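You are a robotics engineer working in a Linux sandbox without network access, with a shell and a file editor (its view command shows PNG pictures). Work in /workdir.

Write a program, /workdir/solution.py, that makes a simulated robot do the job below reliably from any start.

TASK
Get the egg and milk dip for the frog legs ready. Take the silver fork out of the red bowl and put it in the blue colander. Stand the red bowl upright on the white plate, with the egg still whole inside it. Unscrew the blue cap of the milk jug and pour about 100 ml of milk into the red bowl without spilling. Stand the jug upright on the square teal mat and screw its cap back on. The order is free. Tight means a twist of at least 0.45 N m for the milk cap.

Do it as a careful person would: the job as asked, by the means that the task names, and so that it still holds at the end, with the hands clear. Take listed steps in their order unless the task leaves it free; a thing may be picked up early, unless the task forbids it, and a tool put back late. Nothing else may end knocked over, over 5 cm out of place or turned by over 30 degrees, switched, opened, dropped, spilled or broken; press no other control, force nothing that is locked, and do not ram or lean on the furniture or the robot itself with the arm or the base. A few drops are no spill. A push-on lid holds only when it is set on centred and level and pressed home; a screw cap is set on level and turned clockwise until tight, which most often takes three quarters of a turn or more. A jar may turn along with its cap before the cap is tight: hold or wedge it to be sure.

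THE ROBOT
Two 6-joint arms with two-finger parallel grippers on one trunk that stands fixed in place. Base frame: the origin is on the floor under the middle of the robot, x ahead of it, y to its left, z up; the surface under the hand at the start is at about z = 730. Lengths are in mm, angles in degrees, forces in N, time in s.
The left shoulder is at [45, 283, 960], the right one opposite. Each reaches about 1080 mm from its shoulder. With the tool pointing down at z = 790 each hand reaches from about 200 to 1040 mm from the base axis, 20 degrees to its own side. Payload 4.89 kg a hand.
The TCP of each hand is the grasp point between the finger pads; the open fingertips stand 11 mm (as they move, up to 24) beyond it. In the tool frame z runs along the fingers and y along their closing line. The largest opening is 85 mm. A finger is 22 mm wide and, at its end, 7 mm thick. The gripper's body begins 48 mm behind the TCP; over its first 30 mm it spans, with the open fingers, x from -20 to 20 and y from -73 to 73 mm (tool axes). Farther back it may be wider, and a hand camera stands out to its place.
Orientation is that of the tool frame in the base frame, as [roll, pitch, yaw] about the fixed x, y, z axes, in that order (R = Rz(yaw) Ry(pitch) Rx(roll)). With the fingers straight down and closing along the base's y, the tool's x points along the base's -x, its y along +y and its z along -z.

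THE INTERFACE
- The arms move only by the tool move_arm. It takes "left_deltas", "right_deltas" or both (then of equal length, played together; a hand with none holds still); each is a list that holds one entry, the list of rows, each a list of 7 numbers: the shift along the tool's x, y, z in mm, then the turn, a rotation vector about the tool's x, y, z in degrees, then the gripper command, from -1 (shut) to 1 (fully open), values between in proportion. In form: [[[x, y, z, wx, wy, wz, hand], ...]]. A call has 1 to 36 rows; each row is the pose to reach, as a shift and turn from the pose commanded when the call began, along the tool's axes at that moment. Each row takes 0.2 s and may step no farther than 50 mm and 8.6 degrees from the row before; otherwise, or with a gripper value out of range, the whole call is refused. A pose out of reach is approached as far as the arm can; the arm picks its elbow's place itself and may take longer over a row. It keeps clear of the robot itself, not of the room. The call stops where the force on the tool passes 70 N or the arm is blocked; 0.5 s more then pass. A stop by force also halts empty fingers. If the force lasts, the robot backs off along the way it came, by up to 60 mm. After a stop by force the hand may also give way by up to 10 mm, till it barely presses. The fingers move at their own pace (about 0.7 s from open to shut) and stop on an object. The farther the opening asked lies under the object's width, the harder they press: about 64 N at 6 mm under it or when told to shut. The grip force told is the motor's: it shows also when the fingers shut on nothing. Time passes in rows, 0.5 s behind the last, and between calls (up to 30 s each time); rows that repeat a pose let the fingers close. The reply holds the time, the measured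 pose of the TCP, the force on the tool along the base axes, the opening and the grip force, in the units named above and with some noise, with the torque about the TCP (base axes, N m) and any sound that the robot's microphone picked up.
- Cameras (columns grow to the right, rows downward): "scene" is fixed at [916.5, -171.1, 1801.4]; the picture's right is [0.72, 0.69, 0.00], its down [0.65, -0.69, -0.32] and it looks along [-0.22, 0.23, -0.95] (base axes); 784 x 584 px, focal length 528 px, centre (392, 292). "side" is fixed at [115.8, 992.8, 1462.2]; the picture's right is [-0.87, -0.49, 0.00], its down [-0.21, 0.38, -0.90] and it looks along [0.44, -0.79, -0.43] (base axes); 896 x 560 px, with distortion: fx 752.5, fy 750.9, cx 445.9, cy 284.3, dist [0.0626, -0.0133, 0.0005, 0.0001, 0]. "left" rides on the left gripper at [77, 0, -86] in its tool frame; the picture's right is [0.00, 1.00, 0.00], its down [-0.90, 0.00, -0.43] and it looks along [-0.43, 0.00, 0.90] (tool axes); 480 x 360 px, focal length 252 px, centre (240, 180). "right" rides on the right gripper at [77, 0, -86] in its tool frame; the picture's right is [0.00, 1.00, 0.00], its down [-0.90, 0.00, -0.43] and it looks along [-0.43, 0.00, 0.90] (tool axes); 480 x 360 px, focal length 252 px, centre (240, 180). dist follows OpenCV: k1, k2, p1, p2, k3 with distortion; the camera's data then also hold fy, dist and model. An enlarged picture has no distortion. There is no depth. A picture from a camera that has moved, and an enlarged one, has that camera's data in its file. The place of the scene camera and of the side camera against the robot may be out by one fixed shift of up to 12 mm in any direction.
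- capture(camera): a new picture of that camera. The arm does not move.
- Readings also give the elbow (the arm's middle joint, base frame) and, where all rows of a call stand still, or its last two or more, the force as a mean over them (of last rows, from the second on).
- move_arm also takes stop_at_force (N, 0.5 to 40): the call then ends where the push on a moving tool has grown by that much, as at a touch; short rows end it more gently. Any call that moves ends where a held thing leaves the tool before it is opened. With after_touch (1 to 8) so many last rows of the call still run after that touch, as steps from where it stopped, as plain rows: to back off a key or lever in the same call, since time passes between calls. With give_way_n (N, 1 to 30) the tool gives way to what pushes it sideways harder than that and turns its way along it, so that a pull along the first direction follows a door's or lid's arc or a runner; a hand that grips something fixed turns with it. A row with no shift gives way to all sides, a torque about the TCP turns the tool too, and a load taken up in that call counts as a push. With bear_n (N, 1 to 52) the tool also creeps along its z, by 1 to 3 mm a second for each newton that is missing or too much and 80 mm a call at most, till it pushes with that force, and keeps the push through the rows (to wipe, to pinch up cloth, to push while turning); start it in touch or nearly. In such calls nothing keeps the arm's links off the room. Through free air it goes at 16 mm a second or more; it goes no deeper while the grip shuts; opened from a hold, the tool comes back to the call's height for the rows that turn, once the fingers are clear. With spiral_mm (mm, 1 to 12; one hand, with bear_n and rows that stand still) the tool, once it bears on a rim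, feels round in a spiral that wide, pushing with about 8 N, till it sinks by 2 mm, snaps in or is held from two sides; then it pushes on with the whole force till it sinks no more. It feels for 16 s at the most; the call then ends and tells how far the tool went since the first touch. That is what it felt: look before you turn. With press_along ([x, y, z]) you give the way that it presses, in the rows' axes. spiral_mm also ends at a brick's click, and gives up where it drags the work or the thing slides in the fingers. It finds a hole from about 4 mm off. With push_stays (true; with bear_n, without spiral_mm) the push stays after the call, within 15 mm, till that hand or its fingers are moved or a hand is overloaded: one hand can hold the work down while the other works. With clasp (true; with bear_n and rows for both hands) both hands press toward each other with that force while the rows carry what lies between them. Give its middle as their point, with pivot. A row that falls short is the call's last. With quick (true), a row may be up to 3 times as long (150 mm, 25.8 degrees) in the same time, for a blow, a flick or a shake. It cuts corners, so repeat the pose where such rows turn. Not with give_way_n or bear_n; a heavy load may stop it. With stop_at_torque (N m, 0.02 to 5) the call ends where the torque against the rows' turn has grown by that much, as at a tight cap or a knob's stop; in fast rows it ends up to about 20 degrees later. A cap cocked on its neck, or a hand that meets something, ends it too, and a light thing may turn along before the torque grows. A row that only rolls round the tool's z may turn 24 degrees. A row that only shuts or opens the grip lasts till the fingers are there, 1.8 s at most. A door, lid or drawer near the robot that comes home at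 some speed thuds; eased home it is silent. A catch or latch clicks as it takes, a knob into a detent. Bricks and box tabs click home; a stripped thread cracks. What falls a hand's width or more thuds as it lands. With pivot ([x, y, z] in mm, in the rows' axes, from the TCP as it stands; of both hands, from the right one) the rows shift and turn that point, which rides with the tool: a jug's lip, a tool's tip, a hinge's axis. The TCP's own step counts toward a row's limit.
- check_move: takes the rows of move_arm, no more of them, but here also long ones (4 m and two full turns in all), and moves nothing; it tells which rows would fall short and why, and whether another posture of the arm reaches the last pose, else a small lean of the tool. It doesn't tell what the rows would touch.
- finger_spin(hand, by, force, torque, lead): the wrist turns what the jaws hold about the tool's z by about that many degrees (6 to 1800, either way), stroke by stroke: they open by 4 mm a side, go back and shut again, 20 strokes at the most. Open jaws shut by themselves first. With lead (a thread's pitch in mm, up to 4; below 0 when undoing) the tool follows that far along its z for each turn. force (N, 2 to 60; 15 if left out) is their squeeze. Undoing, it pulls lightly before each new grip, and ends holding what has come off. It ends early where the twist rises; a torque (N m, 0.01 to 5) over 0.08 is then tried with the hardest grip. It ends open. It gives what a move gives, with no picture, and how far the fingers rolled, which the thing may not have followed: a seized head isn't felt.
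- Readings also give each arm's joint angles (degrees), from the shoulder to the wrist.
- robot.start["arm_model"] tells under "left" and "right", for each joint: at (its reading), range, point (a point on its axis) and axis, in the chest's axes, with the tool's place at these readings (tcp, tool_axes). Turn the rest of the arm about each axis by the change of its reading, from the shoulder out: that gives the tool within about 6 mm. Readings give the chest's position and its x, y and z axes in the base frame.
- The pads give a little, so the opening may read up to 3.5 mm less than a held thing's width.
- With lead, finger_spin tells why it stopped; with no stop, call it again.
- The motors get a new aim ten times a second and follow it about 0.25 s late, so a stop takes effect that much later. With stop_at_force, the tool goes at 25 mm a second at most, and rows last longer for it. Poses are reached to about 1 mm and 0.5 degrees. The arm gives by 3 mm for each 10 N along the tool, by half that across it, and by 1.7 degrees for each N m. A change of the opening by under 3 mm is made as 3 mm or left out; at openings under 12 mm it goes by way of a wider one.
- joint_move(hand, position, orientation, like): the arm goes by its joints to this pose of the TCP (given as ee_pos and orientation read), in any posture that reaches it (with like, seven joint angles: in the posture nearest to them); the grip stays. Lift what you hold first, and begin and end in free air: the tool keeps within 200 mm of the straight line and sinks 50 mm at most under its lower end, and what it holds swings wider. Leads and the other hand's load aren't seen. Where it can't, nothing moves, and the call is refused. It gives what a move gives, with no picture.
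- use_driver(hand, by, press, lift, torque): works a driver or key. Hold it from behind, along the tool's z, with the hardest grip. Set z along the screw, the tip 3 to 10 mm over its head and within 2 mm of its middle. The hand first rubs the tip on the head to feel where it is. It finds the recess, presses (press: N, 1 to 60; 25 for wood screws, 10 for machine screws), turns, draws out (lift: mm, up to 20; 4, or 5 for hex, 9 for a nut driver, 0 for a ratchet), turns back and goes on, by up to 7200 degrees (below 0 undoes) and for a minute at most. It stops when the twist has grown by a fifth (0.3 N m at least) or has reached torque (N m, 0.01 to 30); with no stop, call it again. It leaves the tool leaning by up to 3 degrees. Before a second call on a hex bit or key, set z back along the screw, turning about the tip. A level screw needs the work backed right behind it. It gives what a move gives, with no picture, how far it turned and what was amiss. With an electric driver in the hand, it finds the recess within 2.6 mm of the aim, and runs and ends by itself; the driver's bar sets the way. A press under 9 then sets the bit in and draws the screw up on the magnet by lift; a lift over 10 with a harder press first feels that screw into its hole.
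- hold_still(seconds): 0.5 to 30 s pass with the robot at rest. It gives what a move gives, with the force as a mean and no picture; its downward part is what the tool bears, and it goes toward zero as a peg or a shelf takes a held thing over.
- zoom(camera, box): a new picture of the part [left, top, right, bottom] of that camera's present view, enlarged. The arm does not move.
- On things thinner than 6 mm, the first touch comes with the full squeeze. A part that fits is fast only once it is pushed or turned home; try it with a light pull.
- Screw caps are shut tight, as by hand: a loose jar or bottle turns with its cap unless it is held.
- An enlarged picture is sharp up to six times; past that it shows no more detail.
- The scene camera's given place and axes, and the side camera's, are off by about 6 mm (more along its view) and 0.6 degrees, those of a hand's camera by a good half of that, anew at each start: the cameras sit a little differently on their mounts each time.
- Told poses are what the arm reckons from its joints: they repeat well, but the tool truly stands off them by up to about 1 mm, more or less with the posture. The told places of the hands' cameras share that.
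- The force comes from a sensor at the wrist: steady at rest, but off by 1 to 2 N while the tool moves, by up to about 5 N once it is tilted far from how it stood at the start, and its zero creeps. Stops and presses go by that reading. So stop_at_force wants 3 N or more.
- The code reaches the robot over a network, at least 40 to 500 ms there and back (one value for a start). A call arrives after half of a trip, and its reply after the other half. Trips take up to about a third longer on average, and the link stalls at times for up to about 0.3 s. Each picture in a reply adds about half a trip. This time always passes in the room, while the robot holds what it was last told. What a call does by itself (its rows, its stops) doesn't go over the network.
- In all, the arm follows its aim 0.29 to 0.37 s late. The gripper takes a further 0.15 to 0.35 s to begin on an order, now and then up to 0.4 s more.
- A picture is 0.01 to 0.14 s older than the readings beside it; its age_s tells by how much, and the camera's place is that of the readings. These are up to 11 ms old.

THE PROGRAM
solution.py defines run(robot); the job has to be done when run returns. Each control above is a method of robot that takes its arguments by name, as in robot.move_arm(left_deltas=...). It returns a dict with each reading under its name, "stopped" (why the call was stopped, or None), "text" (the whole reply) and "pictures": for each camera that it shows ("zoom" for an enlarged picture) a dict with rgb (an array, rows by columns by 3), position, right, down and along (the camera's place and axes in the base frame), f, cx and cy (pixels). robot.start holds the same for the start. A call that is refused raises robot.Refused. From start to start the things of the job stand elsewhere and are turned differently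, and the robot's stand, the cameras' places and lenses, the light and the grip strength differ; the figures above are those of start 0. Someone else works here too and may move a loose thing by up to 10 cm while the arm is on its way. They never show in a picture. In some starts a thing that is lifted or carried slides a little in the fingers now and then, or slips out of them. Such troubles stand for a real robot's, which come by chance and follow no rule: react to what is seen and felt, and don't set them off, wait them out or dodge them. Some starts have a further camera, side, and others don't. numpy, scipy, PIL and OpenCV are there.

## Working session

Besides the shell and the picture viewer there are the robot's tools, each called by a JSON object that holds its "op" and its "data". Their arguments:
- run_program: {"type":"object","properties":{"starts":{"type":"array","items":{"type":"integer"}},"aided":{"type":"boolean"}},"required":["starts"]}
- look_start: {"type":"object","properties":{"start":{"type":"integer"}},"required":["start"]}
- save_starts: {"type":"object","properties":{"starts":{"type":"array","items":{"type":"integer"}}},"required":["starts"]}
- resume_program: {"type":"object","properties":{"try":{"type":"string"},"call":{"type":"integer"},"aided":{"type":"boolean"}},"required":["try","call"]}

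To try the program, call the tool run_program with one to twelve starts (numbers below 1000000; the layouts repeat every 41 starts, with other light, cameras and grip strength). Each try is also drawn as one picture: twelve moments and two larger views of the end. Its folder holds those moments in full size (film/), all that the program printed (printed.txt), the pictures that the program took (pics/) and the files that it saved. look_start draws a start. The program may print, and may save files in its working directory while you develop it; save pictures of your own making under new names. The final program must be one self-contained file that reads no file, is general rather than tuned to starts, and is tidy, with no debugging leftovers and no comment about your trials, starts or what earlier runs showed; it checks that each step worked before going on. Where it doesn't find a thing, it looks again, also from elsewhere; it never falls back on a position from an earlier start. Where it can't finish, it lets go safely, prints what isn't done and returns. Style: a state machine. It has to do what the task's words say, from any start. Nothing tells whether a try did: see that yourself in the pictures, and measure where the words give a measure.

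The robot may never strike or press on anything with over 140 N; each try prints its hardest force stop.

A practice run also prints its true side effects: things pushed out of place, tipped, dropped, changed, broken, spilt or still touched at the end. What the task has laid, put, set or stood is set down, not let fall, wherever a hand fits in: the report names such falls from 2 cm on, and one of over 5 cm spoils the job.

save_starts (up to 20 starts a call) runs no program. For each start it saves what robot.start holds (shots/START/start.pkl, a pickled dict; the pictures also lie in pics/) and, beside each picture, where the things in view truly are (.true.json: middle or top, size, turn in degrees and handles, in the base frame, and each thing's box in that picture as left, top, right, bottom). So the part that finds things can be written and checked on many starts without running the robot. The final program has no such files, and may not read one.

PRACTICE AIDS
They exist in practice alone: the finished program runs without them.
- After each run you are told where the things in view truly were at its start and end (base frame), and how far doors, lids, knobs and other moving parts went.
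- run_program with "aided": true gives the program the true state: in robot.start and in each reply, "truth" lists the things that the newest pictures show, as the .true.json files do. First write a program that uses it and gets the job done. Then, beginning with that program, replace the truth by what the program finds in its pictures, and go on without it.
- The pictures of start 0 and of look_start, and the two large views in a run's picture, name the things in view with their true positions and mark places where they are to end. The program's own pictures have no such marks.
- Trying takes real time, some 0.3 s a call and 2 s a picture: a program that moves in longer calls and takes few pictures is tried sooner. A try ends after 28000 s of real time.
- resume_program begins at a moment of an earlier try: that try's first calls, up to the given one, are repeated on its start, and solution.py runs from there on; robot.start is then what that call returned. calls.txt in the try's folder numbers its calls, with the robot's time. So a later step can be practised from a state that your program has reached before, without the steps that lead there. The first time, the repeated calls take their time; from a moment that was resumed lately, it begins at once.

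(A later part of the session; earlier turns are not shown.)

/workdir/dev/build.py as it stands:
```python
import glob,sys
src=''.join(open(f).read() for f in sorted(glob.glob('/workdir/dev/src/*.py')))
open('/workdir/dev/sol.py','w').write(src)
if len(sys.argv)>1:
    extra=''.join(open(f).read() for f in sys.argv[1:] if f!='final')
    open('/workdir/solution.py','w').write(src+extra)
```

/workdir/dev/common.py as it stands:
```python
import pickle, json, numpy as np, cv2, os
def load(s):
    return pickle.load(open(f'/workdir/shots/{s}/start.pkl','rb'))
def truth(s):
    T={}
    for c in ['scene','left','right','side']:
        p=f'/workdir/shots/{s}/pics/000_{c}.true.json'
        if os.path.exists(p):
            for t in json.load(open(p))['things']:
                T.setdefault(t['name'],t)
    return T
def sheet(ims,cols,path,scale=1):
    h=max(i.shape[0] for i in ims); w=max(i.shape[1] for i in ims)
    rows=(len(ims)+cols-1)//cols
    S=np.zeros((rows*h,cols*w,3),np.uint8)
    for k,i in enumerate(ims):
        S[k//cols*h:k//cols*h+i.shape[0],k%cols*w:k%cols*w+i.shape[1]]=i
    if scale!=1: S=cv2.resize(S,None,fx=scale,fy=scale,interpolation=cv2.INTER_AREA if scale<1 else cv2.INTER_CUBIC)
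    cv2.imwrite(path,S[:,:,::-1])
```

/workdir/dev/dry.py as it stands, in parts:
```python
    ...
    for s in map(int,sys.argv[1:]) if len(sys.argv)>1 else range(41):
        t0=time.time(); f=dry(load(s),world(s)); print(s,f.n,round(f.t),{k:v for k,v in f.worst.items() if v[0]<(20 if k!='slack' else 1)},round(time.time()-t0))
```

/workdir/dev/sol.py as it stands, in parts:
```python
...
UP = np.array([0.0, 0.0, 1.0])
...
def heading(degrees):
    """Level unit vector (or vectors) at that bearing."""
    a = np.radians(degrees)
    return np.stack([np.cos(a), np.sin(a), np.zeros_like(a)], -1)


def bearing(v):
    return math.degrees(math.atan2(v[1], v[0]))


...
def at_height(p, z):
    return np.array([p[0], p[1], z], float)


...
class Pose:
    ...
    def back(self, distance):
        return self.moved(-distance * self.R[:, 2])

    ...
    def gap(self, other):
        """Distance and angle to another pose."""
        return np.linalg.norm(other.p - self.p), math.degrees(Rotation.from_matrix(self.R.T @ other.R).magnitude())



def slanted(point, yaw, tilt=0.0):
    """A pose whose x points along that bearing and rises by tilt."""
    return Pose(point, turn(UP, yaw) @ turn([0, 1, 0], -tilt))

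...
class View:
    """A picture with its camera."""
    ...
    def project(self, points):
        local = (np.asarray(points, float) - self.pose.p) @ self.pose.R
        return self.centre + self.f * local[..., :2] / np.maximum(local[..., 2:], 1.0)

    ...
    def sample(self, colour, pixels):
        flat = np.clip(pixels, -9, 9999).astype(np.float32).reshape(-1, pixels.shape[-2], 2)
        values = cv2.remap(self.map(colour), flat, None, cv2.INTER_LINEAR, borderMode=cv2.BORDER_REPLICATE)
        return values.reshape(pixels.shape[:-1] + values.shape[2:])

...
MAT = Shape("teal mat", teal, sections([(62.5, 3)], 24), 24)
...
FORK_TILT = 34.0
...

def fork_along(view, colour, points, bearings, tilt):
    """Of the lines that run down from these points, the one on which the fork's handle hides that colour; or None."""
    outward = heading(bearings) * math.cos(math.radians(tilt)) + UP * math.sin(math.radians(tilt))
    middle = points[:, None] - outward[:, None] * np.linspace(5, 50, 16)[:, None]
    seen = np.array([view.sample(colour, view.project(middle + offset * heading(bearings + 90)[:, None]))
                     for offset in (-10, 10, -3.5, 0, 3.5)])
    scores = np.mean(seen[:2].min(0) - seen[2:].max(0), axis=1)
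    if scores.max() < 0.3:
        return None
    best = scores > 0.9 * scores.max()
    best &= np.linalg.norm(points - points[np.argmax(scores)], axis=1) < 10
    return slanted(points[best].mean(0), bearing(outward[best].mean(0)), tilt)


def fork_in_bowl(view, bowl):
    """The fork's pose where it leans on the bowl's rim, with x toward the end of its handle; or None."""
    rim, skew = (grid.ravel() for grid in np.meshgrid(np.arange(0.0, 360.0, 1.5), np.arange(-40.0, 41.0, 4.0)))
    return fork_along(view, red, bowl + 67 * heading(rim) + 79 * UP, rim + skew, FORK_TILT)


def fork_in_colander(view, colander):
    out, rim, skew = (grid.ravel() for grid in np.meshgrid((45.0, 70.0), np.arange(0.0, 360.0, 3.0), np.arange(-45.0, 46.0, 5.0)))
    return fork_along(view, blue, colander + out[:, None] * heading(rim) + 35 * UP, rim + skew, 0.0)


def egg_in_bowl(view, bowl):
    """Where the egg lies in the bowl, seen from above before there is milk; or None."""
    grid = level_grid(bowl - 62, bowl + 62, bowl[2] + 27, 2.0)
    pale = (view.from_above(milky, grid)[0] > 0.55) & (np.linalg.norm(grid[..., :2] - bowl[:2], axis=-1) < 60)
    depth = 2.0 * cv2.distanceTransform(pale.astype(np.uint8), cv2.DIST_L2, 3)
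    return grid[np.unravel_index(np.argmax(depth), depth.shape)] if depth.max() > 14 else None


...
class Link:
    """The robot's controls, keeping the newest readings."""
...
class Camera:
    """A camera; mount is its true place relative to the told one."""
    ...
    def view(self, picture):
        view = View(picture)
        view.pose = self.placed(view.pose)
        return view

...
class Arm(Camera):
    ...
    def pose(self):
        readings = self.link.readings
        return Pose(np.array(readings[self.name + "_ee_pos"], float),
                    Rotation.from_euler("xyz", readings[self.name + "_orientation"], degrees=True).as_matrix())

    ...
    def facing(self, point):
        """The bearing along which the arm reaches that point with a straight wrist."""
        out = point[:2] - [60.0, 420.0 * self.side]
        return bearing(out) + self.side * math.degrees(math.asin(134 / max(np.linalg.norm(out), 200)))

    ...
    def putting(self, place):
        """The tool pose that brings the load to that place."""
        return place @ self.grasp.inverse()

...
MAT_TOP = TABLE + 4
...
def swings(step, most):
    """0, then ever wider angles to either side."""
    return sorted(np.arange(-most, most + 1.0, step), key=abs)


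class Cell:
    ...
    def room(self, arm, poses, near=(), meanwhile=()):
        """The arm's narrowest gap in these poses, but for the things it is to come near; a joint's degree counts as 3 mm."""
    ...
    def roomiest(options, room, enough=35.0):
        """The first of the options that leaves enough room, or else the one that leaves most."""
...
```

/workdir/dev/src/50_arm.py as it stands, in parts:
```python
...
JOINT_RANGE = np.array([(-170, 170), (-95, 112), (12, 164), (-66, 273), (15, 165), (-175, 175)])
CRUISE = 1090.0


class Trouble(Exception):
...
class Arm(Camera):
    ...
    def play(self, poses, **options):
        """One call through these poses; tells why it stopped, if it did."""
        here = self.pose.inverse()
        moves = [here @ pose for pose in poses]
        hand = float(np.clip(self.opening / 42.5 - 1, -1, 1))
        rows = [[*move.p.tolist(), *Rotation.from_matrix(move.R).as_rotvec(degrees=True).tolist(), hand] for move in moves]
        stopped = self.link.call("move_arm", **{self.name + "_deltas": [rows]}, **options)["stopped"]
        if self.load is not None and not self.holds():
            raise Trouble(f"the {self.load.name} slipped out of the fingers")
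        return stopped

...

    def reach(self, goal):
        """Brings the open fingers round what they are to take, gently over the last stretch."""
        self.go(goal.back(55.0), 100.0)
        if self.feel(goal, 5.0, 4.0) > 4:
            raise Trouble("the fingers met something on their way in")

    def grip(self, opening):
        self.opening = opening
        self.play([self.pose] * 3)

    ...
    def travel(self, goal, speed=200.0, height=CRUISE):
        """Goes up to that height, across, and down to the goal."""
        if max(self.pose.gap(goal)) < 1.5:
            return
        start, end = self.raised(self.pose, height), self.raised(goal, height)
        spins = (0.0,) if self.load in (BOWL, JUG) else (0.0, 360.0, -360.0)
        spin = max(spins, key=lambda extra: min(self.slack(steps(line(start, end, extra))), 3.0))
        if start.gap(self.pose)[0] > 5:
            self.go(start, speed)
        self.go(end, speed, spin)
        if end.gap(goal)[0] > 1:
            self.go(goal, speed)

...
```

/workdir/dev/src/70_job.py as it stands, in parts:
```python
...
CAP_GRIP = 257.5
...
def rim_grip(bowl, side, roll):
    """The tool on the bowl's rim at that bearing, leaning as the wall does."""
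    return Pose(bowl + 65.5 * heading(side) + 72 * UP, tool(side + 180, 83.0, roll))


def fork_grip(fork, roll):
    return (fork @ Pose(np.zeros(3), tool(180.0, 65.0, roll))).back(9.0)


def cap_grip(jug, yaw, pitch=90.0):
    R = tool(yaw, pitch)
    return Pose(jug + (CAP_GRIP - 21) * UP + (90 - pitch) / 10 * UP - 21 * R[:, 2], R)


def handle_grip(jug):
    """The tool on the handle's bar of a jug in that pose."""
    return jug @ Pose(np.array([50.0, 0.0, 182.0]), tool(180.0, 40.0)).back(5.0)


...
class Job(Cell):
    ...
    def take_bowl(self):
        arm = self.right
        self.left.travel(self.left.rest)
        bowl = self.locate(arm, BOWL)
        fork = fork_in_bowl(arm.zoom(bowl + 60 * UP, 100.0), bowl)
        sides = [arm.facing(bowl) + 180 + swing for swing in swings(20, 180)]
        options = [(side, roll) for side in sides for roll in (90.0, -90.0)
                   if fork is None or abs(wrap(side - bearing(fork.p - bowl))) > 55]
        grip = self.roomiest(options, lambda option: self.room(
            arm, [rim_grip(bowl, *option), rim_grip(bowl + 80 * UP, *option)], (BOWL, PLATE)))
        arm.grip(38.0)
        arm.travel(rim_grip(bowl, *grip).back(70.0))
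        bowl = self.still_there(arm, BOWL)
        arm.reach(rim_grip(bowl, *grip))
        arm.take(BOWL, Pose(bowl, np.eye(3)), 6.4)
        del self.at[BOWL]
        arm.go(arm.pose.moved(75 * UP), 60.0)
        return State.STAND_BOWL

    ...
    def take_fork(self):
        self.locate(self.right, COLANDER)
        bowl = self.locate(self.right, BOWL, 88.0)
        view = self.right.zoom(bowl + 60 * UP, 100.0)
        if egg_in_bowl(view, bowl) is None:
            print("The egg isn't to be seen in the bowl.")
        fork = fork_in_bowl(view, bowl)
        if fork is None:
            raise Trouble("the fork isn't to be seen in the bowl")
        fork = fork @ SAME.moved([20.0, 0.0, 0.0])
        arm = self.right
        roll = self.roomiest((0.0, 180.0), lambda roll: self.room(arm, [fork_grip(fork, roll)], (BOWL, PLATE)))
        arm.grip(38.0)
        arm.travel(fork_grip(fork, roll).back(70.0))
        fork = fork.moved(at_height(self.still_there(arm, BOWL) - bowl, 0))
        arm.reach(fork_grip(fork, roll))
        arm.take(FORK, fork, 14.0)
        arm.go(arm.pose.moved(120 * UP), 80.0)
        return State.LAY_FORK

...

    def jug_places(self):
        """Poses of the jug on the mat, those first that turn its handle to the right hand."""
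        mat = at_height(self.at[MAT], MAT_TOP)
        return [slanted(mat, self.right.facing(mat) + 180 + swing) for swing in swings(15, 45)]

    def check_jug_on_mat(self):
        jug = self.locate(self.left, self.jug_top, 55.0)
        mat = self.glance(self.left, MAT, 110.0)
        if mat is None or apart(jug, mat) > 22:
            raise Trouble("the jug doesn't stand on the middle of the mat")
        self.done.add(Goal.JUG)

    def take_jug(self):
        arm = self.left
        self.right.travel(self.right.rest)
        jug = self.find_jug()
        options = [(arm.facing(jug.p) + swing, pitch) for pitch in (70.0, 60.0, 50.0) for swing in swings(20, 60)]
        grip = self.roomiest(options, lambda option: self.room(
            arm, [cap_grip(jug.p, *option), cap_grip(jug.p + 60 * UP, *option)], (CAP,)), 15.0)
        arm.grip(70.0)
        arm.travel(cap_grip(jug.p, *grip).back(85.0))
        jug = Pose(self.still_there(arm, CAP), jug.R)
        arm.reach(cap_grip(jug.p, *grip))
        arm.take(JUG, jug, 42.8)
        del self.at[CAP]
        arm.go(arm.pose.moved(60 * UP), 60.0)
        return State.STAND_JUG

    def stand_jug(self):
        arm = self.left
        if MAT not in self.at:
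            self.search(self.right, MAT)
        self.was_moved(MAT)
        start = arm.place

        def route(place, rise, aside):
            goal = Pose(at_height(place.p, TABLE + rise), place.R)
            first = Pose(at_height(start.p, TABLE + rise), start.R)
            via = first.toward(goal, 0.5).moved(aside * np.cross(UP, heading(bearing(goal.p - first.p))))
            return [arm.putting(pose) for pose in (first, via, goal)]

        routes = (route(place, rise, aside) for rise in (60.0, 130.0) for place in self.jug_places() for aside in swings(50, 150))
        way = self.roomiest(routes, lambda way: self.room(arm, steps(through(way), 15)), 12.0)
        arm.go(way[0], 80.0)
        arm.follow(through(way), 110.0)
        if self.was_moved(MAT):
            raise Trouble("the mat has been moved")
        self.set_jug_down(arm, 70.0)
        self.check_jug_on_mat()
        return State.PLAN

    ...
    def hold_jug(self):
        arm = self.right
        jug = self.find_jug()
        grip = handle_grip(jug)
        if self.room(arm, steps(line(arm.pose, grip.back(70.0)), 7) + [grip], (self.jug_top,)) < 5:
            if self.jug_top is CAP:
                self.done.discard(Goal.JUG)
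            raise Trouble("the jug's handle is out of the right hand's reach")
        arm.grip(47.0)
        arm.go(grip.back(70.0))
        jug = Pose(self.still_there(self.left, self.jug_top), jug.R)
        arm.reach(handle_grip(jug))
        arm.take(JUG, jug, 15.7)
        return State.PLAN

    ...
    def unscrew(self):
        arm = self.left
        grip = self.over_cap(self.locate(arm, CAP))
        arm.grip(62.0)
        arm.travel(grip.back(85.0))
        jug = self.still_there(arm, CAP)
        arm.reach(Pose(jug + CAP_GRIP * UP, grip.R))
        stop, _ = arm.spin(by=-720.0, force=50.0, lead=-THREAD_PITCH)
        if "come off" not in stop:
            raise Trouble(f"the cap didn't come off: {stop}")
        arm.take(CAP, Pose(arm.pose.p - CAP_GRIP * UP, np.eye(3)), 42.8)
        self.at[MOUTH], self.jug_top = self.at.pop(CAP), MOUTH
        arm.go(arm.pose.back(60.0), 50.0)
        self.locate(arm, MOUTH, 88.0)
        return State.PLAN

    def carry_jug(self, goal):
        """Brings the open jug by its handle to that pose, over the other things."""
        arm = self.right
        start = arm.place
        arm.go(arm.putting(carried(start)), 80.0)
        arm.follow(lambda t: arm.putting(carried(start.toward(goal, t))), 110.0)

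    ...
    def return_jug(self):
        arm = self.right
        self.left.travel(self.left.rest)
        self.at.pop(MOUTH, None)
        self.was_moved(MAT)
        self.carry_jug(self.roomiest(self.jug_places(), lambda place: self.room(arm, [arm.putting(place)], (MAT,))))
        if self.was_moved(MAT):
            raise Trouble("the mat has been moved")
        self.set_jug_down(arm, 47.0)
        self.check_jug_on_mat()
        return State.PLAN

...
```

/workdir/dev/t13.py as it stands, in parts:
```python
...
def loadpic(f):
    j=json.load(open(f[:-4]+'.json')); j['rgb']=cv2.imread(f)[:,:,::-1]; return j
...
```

```bash
cd /workdir/dev; python3 - <<'E'
p='src/70_job.py'; s=open(p).read()
old=s[s.index("    def jug_places(self):"):s.index("    def check_jug_on_mat")]
new='''    def jug_places(self):
        """The poses of the jug on the mat that leave the right hand most room at the handle."""
        arm, mat = self.right, at_height(self.at[MAT], MAT_TOP)
        places = [slanted(mat, arm.facing(mat) + 180 + swing) for swing in swings(15, 75)]
        rooms = [self.room(arm, [handle_grip(place).back(70.0), handle_grip(place)], (MAT,)) for place in places]
        return [place for place, room in zip(places, rooms) if room >= min(30.0, max(rooms) - 5)]

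'''
s=s.replace(old,new)
s=s.replace('''        routes = (route(place, rise, aside) for rise in (60.0, 130.0) for place in self.jug_places() for aside in swings(50, 150))
''','''        places = self.jug_places()
        routes = (route(place, rise, aside) for rise in (60.0, 130.0) for place in places for aside in swings(50, 150))
''')
s=s.replace('''        self.carry_jug(self.roomiest(self.jug_places(), lambda place: self.room(arm, [arm.putting(place)], (MAT,))))
''','''        self.carry_jug(self.jug_places()[0])
''')
open(p,'w').write(s)
E
python3 build.py; sed -i "s/(20 if k!='slack' else 1)/(10 if k!='slack' else 0)/" dry.py; timeout 560 python3 dry.py | uniq
```

```text
0 292 565 {} 4
1 294 571 {} 4
2 293 563 {'slack': (-999, 'POUR', 'left')} 4
3 296 575 {} 4
4 293 566 {} 4
5 294 559 {} 4
6 293 560 {} 4
7 292 553 {} 4
8 296 574 {} 4
9 297 569 {} 4
10 293 566 {} 4
11 293 559 {} 4
12 295 566 {} 4
13 291 559 {} 4
14 292 568 {} 4
15 295 568 {} 4
16 296 567 {} 4
17 295 562 {} 4
18 297 577 {} 4
19 294 564 {} 3
20 293 556 {} 4
21 295 573 {} 4
22 293 568 {} 4
23 293 566 {} 4
24 295 563 {} 4
25 294 565 {} 4
26 295 569 {} 4
27 294 562 {} 4
28 295 573 {} 4
29 296 568 {} 4
30 293 560 {} 4
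31 294 558 {} 4
32 296 573 {} 4
33 295 566 {} 4
34 295 564 {} 4
35 294 567 {} 4
36 295 570 {} 4
37 295 571 {} 4
38 294 567 {} 4
39 294 562 {} 4
40 296 564 {} 4
```

```bash
cd /workdir/dev; python3 build.py final
```

```text
(no output)
```

{"op": "run_program", "data": {"starts": [0,9]}}

```text
start 0: the program ran to its end; ended at 407 s after 170 calls; force stops 0; side effects: none; picture: runs/014_start0/film.png
truly, at the start (base frame, mm): fork middle [844.0, -195.0, 877.0], turned 85.0 degrees; colander middle [820.0, 91.0, 780.0], turned -90.0 degrees; red bowl middle [857.0, -220.0, 861.0], turned -90.0 degrees; dinner plate middle [461.0, -262.0, 742.0], turned -167.0 degrees; milk jug middle [856.0, 282.0, 854.0], turned -66.0 degrees; silicone trivet middle [578.0, 98.0, 732.0], turned 120.0 degrees; milk cap middle [856.0, 282.0, 973.0], turned -66.0 degrees; heat knob middle [585.0, -390.0, 772.0], turned to 0.0 degrees (shut 0.0, open 240.0); dial middle [510.0, 450.0, 778.0], turned to 0.0 degrees (shut 0.0, open 355.0); cast iron skillet middle [857.0, -179.0, 844.0], turned 73.0 degrees
truly, at the end (base frame, mm): fork middle [449.0, -239.0, 789.0], turned 88.0 degrees; colander middle [820.0, 91.0, 780.0], turned -90.0 degrees; red bowl middle [462.0, -262.0, 775.0], turned -87.0 degrees; dinner plate middle [461.0, -262.0, 742.0], turned -167.0 degrees; milk jug middle [856.0, 282.0, 854.0], turned -66.0 degrees; silicone trivet middle [578.0, 98.0, 732.0], turned 120.0 degrees; hot plate plug middle [500.0, -612.0, 812.0], turned 180.0 degrees; dial middle [510.0, 450.0, 778.0], turned to 0.0 degrees (shut 0.0, open 355.0); kitchen scale tare button middle [484.0, 565.0, 749.0], slid to -0.0 (shut 0.0, open 2.0)
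truly, parts that move: heat knob turns from 0 (shut) to 240 (open) degrees: 0 at the start, 0 to 0 on the way, 0 at the end; dial turns from 0 (shut) to 355 (open) degrees: 0 at the start, 0 to 0 on the way, 0 at the end; kitchen scale tare button slides from 0 (shut) to 2 (open) mm: -0 at the start, -0 to -0 on the way, -0 at the end
TAKE_FORK: the red bowl is no longer where it was
TAKE_FORK: the red bowl is no longer where it was
TAKE_FORK: the red bowl is no longer where it was
TAKE_FORK: the red bowl is no longer where it was
TAKE_FORK: the red bowl is no longer where it was
Not done: the fork in the colander, the jug on the mat, the milk in the bowl, the cap tight again

start 9: the program ran to its end; ended at 405 s after 172 calls; force stops 0; side effects: none; picture: runs/014_start9/film.png
truly, at the start (base frame, mm): fork middle [894.0, -245.0, 877.0], turned 85.0 degrees; colander middle [870.0, 41.0, 780.0], turned -90.0 degrees; red bowl middle [907.0, -270.0, 861.0], turned -90.0 degrees; dinner plate middle [433.0, -73.0, 742.0], turned 87.0 degrees; milk jug middle [906.0, 232.0, 854.0], turned -66.0 degrees; silicone trivet middle [366.0, 206.0, 732.0], turned -168.0 degrees; dial middle [560.0, 400.0, 778.0], turned to 0.0 degrees (shut 0.0, open 355.0); kitchen timer middle [560.0, 400.0, 747.0], turned -90.0 degrees; milk cap middle [906.0, 232.0, 973.0], turned -66.0 degrees
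truly, at the end (base frame, mm): fork middle [442.0, -54.0, 787.0], turned 52.0 degrees; colander middle [870.0, 41.0, 780.0], turned -90.0 degrees; red bowl middle [433.0, -72.0, 775.0], turned -88.0 degrees; dinner plate middle [433.0, -73.0, 742.0], turned 87.0 degrees; milk jug middle [906.0, 232.0, 854.0], turned -66.0 degrees; silicone trivet middle [366.0, 206.0, 732.0], turned -168.0 degrees; hot plate plug middle [550.0, -662.0, 812.0], turned 180.0 degrees; tongs middle [335.0, -415.0, 745.0], turned -90.0 degrees
truly, parts that move: dial turns from 0 (shut) to 355 (open) degrees: 0 at the start, 0 to 0 on the way, 0 at the end; kitchen scale tare button slides from 0 (shut) to 2 (open) mm: -0 at the start, -0 to -0 on the way, -0 at the end; heat knob turns from 0 (shut) to 240 (open) degrees: 0 at the start, 0 to 0 on the way, 0 at the end
TAKE_BOWL: the red bowl slipped out of the fingers
TAKE_FORK: the fork isn't to be seen in the bowl
TAKE_FORK: the red bowl is no longer where it was
TAKE_FORK: the fork isn't to be seen in the bowl
TAKE_FORK: the fork isn't to be seen in the bowl
TAKE_FORK: the fork isn't to be seen in the bowl
Not done: the fork in the colander, the jug on the mat, the milk in the bowl, the cap tight again
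```

```bash
cd /workdir/runs; ls 014_start0/pics | grep png | tr '\n' ' '; echo; sed -n 50,110p 014_start0/calls.txt | cut -c1-150; echo; ls 014_start9/pics | grep png | tr '\n' ' '; sed -n 48,80p 014_start9/calls.txt | cut -c1-220
```

```text
000_left.png 000_right.png 000_scene.png 000_side.png 001_left.png 002_right.png 003_scene.png 007_scene.png 011_zoom.png 017_zoom.png 023_zoom.png 028_zoom.png 034_zoom.png 038_zoom.png 042_zoom.png 047_zoom.png 052_zoom.png 057_zoom.png 062_zoom.png 066_zoom.png 067_scene.png 071_zoom.png 072_zoom.png 077_zoom.png 083_zoom.png 090_zoom.png 091_zoom.png 097_zoom.png 105_zoom.png 109_zoom.png 110_zoom.png 116_zoom.png 126_zoom.png 130_zoom.png 131_zoom.png 137_zoom.png 147_zoom.png 151_zoom.png 152_zoom.png 158_zoom.png 167_zoom.png 171_zoom.png 172_zoom.png 178_zoom.png 187_zoom.png 191_zoom.png 192_zoom.png 198_zoom.png 
50 115.1 s zoom
51 115.5 s capture
52 117.1 s move_arm
53 123.1 s move_arm
54 123.3 s zoom
55 123.7 s zoom
56 126.2 s move_arm
57 131.7 s move_arm
58 134.0 s move_arm
59 134.2 s zoom
60 136.1 s move_arm
61 139.6 s move_arm
62 142.1 s move_arm
63 145.3 s move_arm
64 145.6 s zoom
65 152.7 s move_arm
66 155.6 s move_arm
67 162.9 s move_arm
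68 165.2 s move_arm
69 165.4 s zoom
70 165.8 s zoom
71 167.6 s move_arm
72 171.9 s move_arm
73 174.0 s move_arm
74 176.5 s move_arm
75 176.7 s zoom
76 179.2 s move_arm
77 186.5 s move_arm
78 189.4 s move_arm
79 195.9 s move_arm
80 197.4 s move_arm
81 197.6 s zoom
82 199.3 s move_arm
83 203.8 s move_arm
84 205.9 s move_arm
85 206.1 s zoom
86 206.6 s zoom
87 208.4 s move_arm
88 210.5 s move_arm
89 216.2 s move_arm
90 219.0 s move_arm
91 219.3 s zoom
92 220.9 s move_arm
93 222.8 s move_arm
94 225.1 s move_arm
95 227.6 s move_arm
96 231.7 s move_arm
97 238.4 s move_arm
98 239.9 s move_arm
99 240.2 s zoom
100 241.8 s move_arm
101 246.3 s move_arm
102 248.4 s move_arm
103 248.7 s zoom
104 249.1 s zoom
105 251.1 s move_arm
106 253.2 s move_arm
107 258.9 s move_arm
108 261.8 s move_arm
109 262.1 s zoom
110 263.7 s move_arm

000_left.png 000_right.png 000_scene.png 000_side.png 001_left.png 002_right.png 003_scene.png 007_scene.png 011_zoom.png 016_zoom.png 022_zoom.png 027_zoom.png 033_zoom.png 037_zoom.png 041_zoom.png 046_zoom.png 052_zoom.png 057_zoom.png 062_zoom.png 067_zoom.png 068_scene.png 070_zoom.png 072_zoom.png 077_zoom.png 090_scene.png 092_zoom.png 093_zoom.png 098_zoom.png 104_zoom.png 113_zoom.png 114_zoom.png 120_zoom.png 129_zoom.png 133_zoom.png 134_zoom.png 145_zoom.png 149_zoom.png 150_zoom.png 157_zoom.png 166_zoom.png 171_zoom.png 172_zoom.png 181_zoom.png 185_zoom.png 186_zoom.png 195_zoom.png 199_zoom.png 200_zoom.png 48 106.0 s move_arm
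49 110.9 s move_arm
50 115.8 s move_arm
51 116.0 s zoom
52 116.5 s capture
53 122.5 s move_arm
54 122.8 s zoom
55 123.2 s zoom
56 125.6 s move_arm
57 131.1 s move_arm
58 133.4 s move_arm
59 133.7 s zoom
60 135.5 s move_arm
61 139.0 s move_arm
62 141.0 s move_arm
63 144.0 s move_arm
64 145.5 s move_arm
65 147.6 s move_arm
66 149.9 s move_arm
67 151.8 s move_arm
68 157.2 s move_arm
69 157.5 s capture
70 163.6 s move_arm
71 163.9 s zoom
72 164.3 s zoom
73 166.0 s move_arm
74 171.5 s move_arm
75 173.7 s move_arm
76 173.9 s zoom
77 175.8 s move_arm
78 179.3 s move_arm
79 181.6 s move_arm
80 184.8 s move_arm
```

View /workdir/runs/014_start9/film.png

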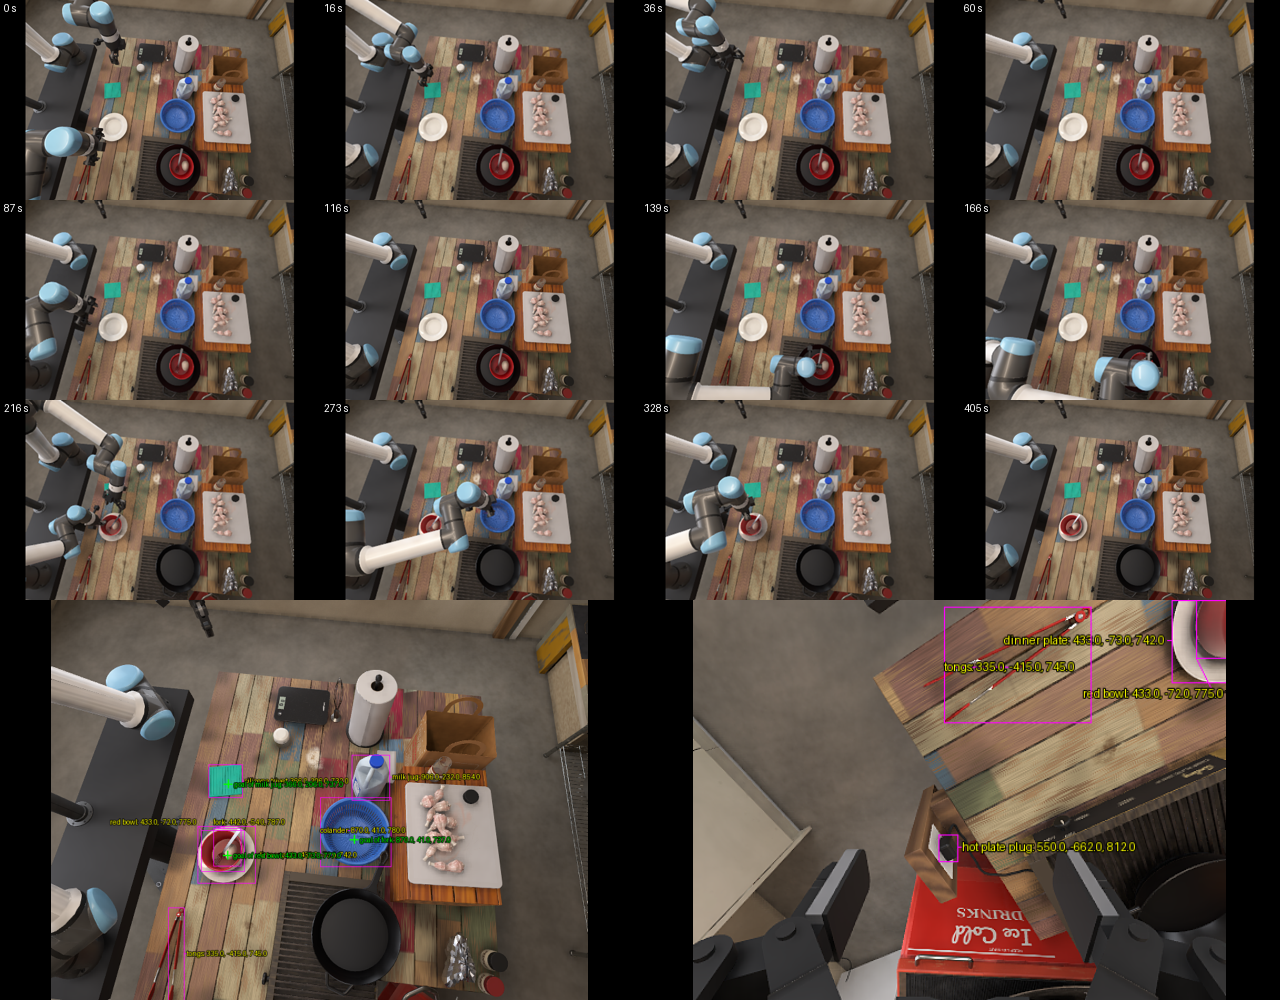

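```bash
cd /workdir/runs; ../dev/sh out 4 0.5 014_start0/pics/{072,077,091,097,109,110,116}_zoom.png 014_start9/pics/{072,077,093,098,134,150,157,172,200}_zoom.png; python3 -c "
import cv2;print(cv2.imread('014_start0/pics/116_zoom.png').shape)"; cat ../dev/sh.py; sed -n 1,30p ../dev/t13.py
```

```text
(360, 480, 3)
import sys,glob
from common import *
# usage: sh.py out cols scale files...
out,cols,scale=sys.argv[1],int(sys.argv[2]),float(sys.argv[3])
ims=[]
for f in sys.argv[4:]:
    i=cv2.imread(f)[:,:,::-1].copy()
    cv2.putText(i,os.path.basename(f)[:-4],(4,int(14/min(scale,1))),0,0.45/min(scale,1),(255,255,0),max(1,int(1/scale)))
    ims.append(i)
sheet(ims,cols,'/workdir/v/'+out+'.png',scale)
from sol import *
import pickle,json,glob
def loadpic(f):
    j=json.load(open(f[:-4]+'.json')); j['rgb']=cv2.imread(f)[:,:,::-1]; return j
if __name__=='__main__':
  print(open('../runs/009_start0/pics/197_zoom.json').read())
  fs=sorted(glob.glob('../runs/009_start0/pics/*_zoom.png'))
  v=View(loadpic(fs[0])); s=find(v,BOWL,(736,),np.array([459,-265,736.]),30); print(s, fit(v,BOWL,s.foot)); b=fit(v,BOWL,s.foot).foot
  for f in fs: print(f[-12:],round(milk_level(View(loadpic(f)),b),1))
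  for s in (0,5,9,3):
    out,T=pickle.load(open(f'../runs/013_start{s}/views.pkl','rb'))
    for n,p,mp,mR in out:
        v=View(p); v.pose=v.pose@Pose(mp,mR)
        if n=='red bowl':
            f=fit(v,BOWL,at_height(T['red bowl']['centre'],823)).foot; k=fork_in_bowl(v,f); print(s,(k.p-f).round(1),round(bearing(k.R[:,0]),1),(k@[31-83.5,0,0]).round(),T['fork']['centre'],(egg_in_bowl(v,f)-f).round())
        if n=='blue colander': print('col',fork_in_colander(v,at_height(T['colander']['centre'],730)))
```

View /workdir/v/out.png

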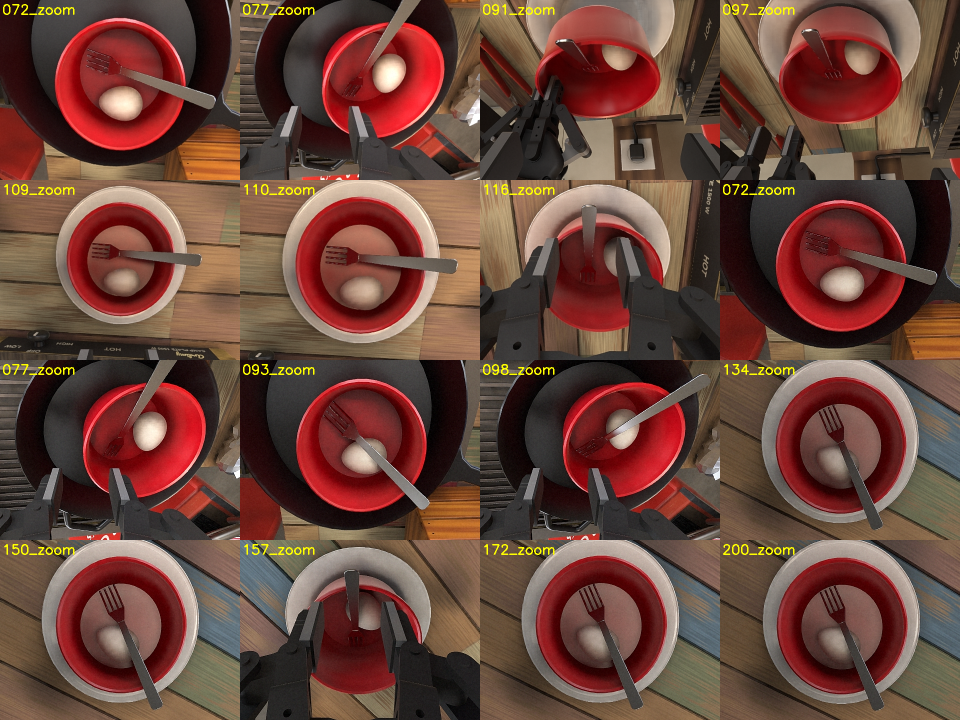

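```bash
cd /workdir/dev; cat > dbg.py <<'E'


# ---- practice-only logging
_call = Link.call
_log = open("log.txt", "w")
_n = [0]
def _logged(self, control, **a):
    import inspect
    names = [f.function for f in inspect.stack()[1:7]]
    try:
        r = _call(self, control, **a)
    except Trouble as t:
        _log.write(f"REFUSED {control} {t}\n"); _log.flush(); raise
    _n[0] += 1
    h = "left" if ("left_deltas" in a or a.get("hand") == "left") else "right" if ("right_deltas" in a or a.get("hand") == "right") else None
    s = f"{_n[0]} t{self.readings.get('time')} {control} {a.get('camera','')} {'<'.join(names)}"
    if h:
        s += f" {h} p{np.round(r[h+'_ee_pos']).astype(int).tolist()} w{r[h+'_grip_width']} g{r[h+'_gripper_force']} F{r[h+'_ft_force']} M{r[h+'_moment']}"
    if r.get("stopped"): s += f" STOP {r['stopped']}"
    for k in r:
        if "sound" in k or "rolled" in k or "heard" in k: s += f" {k}={r[k]}"
    _log.write(s + "\n"); _log.flush()
    return r
Link.call = _logged
_view = Camera.view
def _viewed(self, picture):
    v = _view(self, picture)
    import pickle
    pickle.dump((dict(picture), v.pose.p, v.pose.R), open(f"v{_n[0]:03d}.pkl", "wb"))
    return v
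Camera.view = _viewed
E
cat >> common.py <<'E'
def rv(run,n):
    import sol,glob
    pic,p,R=pickle.load(open(glob.glob(f'/workdir/runs/{run}*/v{n:03d}.pkl')[0],'rb')); v=sol.View(pic); v.pose=sol.Pose(p,R); return v
E
python3 - <<'E'
p='src/40_parts.py'; s=open(p).read()
old=s[s.index("def fork_along("):s.index("def egg_in_bowl")]
new='''def fork_along(view, colour, points, bearings, tilt):
    """Of the lines through these points, the one along which the fork's handle stands out and hides that colour; or None."""
    outward = heading(bearings) * math.cos(math.radians(tilt)) + UP * math.sin(math.radians(tilt))
    marks = np.linspace(-45, 20, 22)
    middle = points[:, None] + outward[:, None] * marks[:, None]
    half = np.interp(marks, (-45, 20), (5.0, 7.0))[:, None] * heading(bearings + 90)[:, None]
    a, b, c, d = (view.sample(plain, view.project(middle + share * half)) for share in (-1.5, -0.5, 0.5, 1.5))
    left, across, right = (np.linalg.norm(step, axis=-1) for step in (a - b, b - c, c - d))
    contrast = np.clip((np.minimum(left, right) - across) / 0.1, 0, 1)
    scores = np.mean(contrast * (1 - view.sample(colour, view.project(middle))), axis=1)
    if scores.max() < 0.3:
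        return None
    best = (scores > 0.85 * scores.max()) & (np.linalg.norm(points - points[np.argmax(scores)], axis=1) < 10)
    return slanted(points[best].mean(0), bearing(outward[best].mean(0)), tilt)


def fork_in_bowl(view, bowl):
    """The fork's pose where it leans on the bowl's rim, with x toward the end of its handle; or None."""
    rim, skew = (grid.ravel() for grid in np.meshgrid(np.arange(0.0, 360.0, 1.0), np.arange(-40.0, 41.0, 2.5)))
    return fork_along(view, red, bowl + 67 * heading(rim) + 79 * UP, rim + skew, FORK_TILT)


def fork_in_colander(view, colander):
    out, rim, skew = (grid.ravel() for grid in np.meshgrid((40.0, 55.0), np.arange(0.0, 360.0, 2.0), np.arange(-45.0, 46.0, 3.0)))
    return fork_along(view, blue, colander + out[:, None] * heading(rim) + 30 * UP, rim + skew, 0.0)


'''
s=s.replace(old,new); open(p,'w').write(s)
E
python3 build.py; cat > t14.py <<'E'
from t13 import *
import sol,time
src=open('sol.py').read().replace("    if scores.max() < 0.3:\n        return None\n    best = (","    print(round(scores.max(),2), round(scores[np.linalg.norm(points - points[np.argmax(scores)], axis=1) >25].max(),2),end=' ')\n    best = (")
G={'__name__':'sol'}; exec(src,G)
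for r,ns in (('014_start0',((72,(857,-220,823)),(110,(462,-262,736)),(116,(462,-262,736)),(137,(462,-262,736)))),('014_start9',((72,(907,-270,823)),(93,(907,-270,823)),(134,(433,-72,736)),(150,(433,-72,736)),(157,(433,-72,736)),(172,(433,-72,736))))):
    for n,b in ns:
        v=G['View'](loadpic(f'../runs/{r}/pics/{n:03d}_zoom.png')); s=G['fit'](v,G['BOWL'],np.array(b,float)); t=time.time(); k=G['fork_in_bowl'](v,s.foot); print(r,n,s.foot.round(),round(s.score,2),(k.p-s.foot).round(1),round(k.yaw),round(time.time()-t,2))
for s in (0,5,9,3):
    out,T=pickle.load(open(f'../runs/013_start{s}/views.pkl','rb'))
    for n,p,mp,mR in out:
        v=G['View'](p); v.pose=v.pose@G['Pose'](mp,mR)
        if n=='red bowl':
            f=G['fit'](v,G['BOWL'],at_height(T['red bowl']['centre'],823)).foot; k=G['fork_in_bowl'](v,f); print(s,(k.p-f).round(1),round(k.yaw,1))
        if n=='blue colander': G['fork_in_colander'](v,at_height(T['colander']['centre'],730)); print('col')
E
python3 t14.py
```

```text
1.0 0.16 014_start0 72 [ 857. -221.  823.] 0.94 [-8.  66.5 79. ] 85 0.13
0.99 0.22 014_start0 110 [ 462. -263.  736.] 0.91 [-11.1  66.1  79. ] 88 0.1
0.76 0.52 014_start0 116 [ 464. -265.  731.] 0.4 [-13.8  65.5  79. ] 88 0.1
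0.78 0.55 014_start0 137 [ 464. -265.  731.] 0.38 [-13.7  65.6  79. ] 88 0.09
1.0 0.19 014_start9 72 [ 912. -269.  824.] 0.97 [-8.  66.5 79. ] 85 0.09
1.0 0.13 014_start9 93 [ 910. -265.  824.] 0.97 [36.7 56.  79. ] 55 0.1
0.96 0.25 014_start9 134 [437. -70. 736.] 0.93 [38.7 54.7 79. ] 52 0.09
0.95 0.22 014_start9 150 [437. -69. 735.] 0.89 [38.7 54.7 79. ] 52 0.1
0.71 0.5 014_start9 157 [433. -79. 732.] 0.41 [36.5 56.2 79. ] 53 0.09
0.94 0.23 014_start9 172 [437. -70. 735.] 0.89 [38.7 54.7 79. ] 52 0.1
1.0 0.21 0 [-8.9 66.4 79. ] 85.4
0.02 0.02 col
1.0 0.18 5 [-8.  66.5 79. ] 84.8
0.02 0.02 col
1.0 0.16 9 [-8.  66.5 79. ] 85.4
0.01 0.0 col
1.0 0.19 3 [-7.6 66.6 79. ] 85.2
0.0 0.0 col
```

```bash
cd /workdir/dev; python3 - <<'E'
p='src/50_arm.py'; s=open(p).read()
s=s.replace('''    def reach(self, goal):
        """Brings the open fingers round what they are to take, gently over the last stretch."""
''','''    def reach(self, goal, opening):
        """Brings the fingers, that far open, round what they are to take, gently over the last stretch."""
        self.opening = opening
''')
s=s.replace('''        if max(self.pose.gap(goal)) < 1.5:
            return
        start, end''','''        if max(self.pose.gap(goal)) < 1.5:
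            return
        if self.load is None:
            self.opening = WIDE_OPEN
        start, end''')
s=s.replace("CRUISE = 1090.0\n","CRUISE = 1090.0\nWIDE_OPEN = 85.0\n")
s=s.replace("self.opening / 42.5 - 1","2 * self.opening / WIDE_OPEN - 1")
open(p,'w').write(s)
p='src/70_job.py'; s=open(p).read()
s=s.replace("        arm.grip(38.0)\n","").replace("        arm.grip(70.0)\n","").replace("        arm.grip(47.0)\n","").replace("        arm.grip(62.0)\n","")
s=s.replace("arm.reach(rim_grip(bowl, *grip))","arm.reach(rim_grip(bowl, *grip), 38.0)")
s=s.replace("arm.reach(fork_grip(fork, roll))","arm.reach(fork_grip(fork, roll), 38.0)")
s=s.replace("arm.reach(cap_grip(jug.p, *grip))","arm.reach(cap_grip(jug.p, *grip), 70.0)")
s=s.replace("arm.reach(handle_grip(jug))","arm.reach(handle_grip(jug), 47.0)")
s=s.replace("arm.reach(Pose(jug + CAP_GRIP * UP, grip.R))","arm.reach(Pose(jug + CAP_GRIP * UP, grip.R), 62.0)")
open(p,'w').write(s)
E
python3 build.py dbg.py; timeout 100 python3 dry.py 0 9
```

```text
0 286 557 {} 3
9 291 561 {} 3
```

{"op": "run_program", "data": {"starts": [0,9]}}

```text
start 0: the program ran to its end; ended at 527 s after 237 calls; force stops 0; side effects: none; picture: runs/015_start0/film.png
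truly, at the start (base frame, mm): fork middle [844.0, -195.0, 877.0], turned 85.0 degrees; colander middle [820.0, 91.0, 780.0], turned -90.0 degrees; red bowl middle [857.0, -220.0, 861.0], turned -90.0 degrees; dinner plate middle [461.0, -262.0, 742.0], turned -167.0 degrees; milk jug middle [856.0, 282.0, 854.0], turned -66.0 degrees; silicone trivet middle [578.0, 98.0, 732.0], turned 120.0 degrees; milk cap middle [856.0, 282.0, 973.0], turned -66.0 degrees; heat knob middle [585.0, -390.0, 772.0], turned to 0.0 degrees (shut 0.0, open 240.0); dial middle [510.0, 450.0, 778.0], turned to 0.0 degrees (shut 0.0, open 355.0); cast iron skillet middle [857.0, -179.0, 844.0], turned 73.0 degrees
truly, at the end (base frame, mm): fork middle [812.0, 90.0, 762.0], turned -166.0 degrees; colander middle [819.0, 90.0, 780.0], turned -89.0 degrees; red bowl middle [461.0, -262.0, 775.0], turned -87.0 degrees; dinner plate middle [461.0, -262.0, 742.0], turned -167.0 degrees; milk jug middle [578.0, 99.0, 858.0], turned -100.0 degrees; silicone trivet middle [578.0, 98.0, 732.0], turned 120.0 degrees; hot plate plug middle [500.0, -612.0, 812.0], turned 180.0 degrees; dial middle [510.0, 450.0, 778.0], turned to 0.0 degrees (shut 0.0, open 355.0); kitchen scale tare button middle [484.0, 565.0, 749.0], slid to -0.0 (shut 0.0, open 2.0)
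truly, parts that move: heat knob turns from 0 (shut) to 240 (open) degrees: 0 at the start, 0 to 0 on the way, 0 at the end; dial turns from 0 (shut) to 355 (open) degrees: 0 at the start, 0 to 0 on the way, 0 at the end; kitchen scale tare button slides from 0 (shut) to 2 (open) mm: -0 at the start, -0 to -0 on the way, -0 at the end
STAND_JUG: the jug doesn't stand on the middle of the mat
STAND_JUG: the jug doesn't stand on the middle of the mat
STAND_JUG: the jug doesn't stand on the middle of the mat
STAND_JUG: the jug doesn't stand on the middle of the mat
STAND_JUG: the jug doesn't stand on the middle of the mat
Not done: the jug on the mat, the milk in the bowl, the cap tight again

start 9: the program ran to its end; ended at 363 s after 149 calls; force stops 0; side effects: none; picture: runs/015_start9/film.png
truly, at the start (base frame, mm): fork middle [894.0, -245.0, 877.0], turned 85.0 degrees; colander middle [870.0, 41.0, 780.0], turned -90.0 degrees; red bowl middle [907.0, -270.0, 861.0], turned -90.0 degrees; dinner plate middle [433.0, -73.0, 742.0], turned 87.0 degrees; milk jug middle [906.0, 232.0, 854.0], turned -66.0 degrees; silicone trivet middle [366.0, 206.0, 732.0], turned -168.0 degrees; dial middle [560.0, 400.0, 778.0], turned to 0.0 degrees (shut 0.0, open 355.0); kitchen timer middle [560.0, 400.0, 747.0], turned -90.0 degrees; milk cap middle [906.0, 232.0, 973.0], turned -66.0 degrees
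truly, at the end (base frame, mm): fork middle [421.0, -44.0, 791.0], turned 85.0 degrees; colander middle [871.0, 41.0, 780.0], turned -90.0 degrees; red bowl middle [433.0, -71.0, 775.0], turned -88.0 degrees; dinner plate middle [433.0, -73.0, 742.0], turned 87.0 degrees; milk jug middle [906.0, 232.0, 854.0], turned -66.0 degrees; silicone trivet middle [366.0, 206.0, 732.0], turned -168.0 degrees; hot plate plug middle [550.0, -662.0, 812.0], turned 180.0 degrees; tongs middle [335.0, -415.0, 745.0], turned -90.0 degrees
truly, parts that move: dial turns from 0 (shut) to 355 (open) degrees: 0 at the start, 0 to 0 on the way, 0 at the end; kitchen scale tare button slides from 0 (shut) to 2 (open) mm: -0 at the start, -0 to -0 on the way, -0 at the end; heat knob turns from 0 (shut) to 240 (open) degrees: 0 at the start, 0 to 0 on the way, 0 at the end
LAY_FORK: the fork met something above the colander's bottom
LAY_FORK: the fork met something above the colander's bottom
LAY_FORK: the fork met something above the colander's bottom
LAY_FORK: the fork met something above the colander's bottom
LAY_FORK: the fork met something above the colander's bottom
Not done: the fork in the colander, the jug on the mat, the milk in the bowl, the cap tight again
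```

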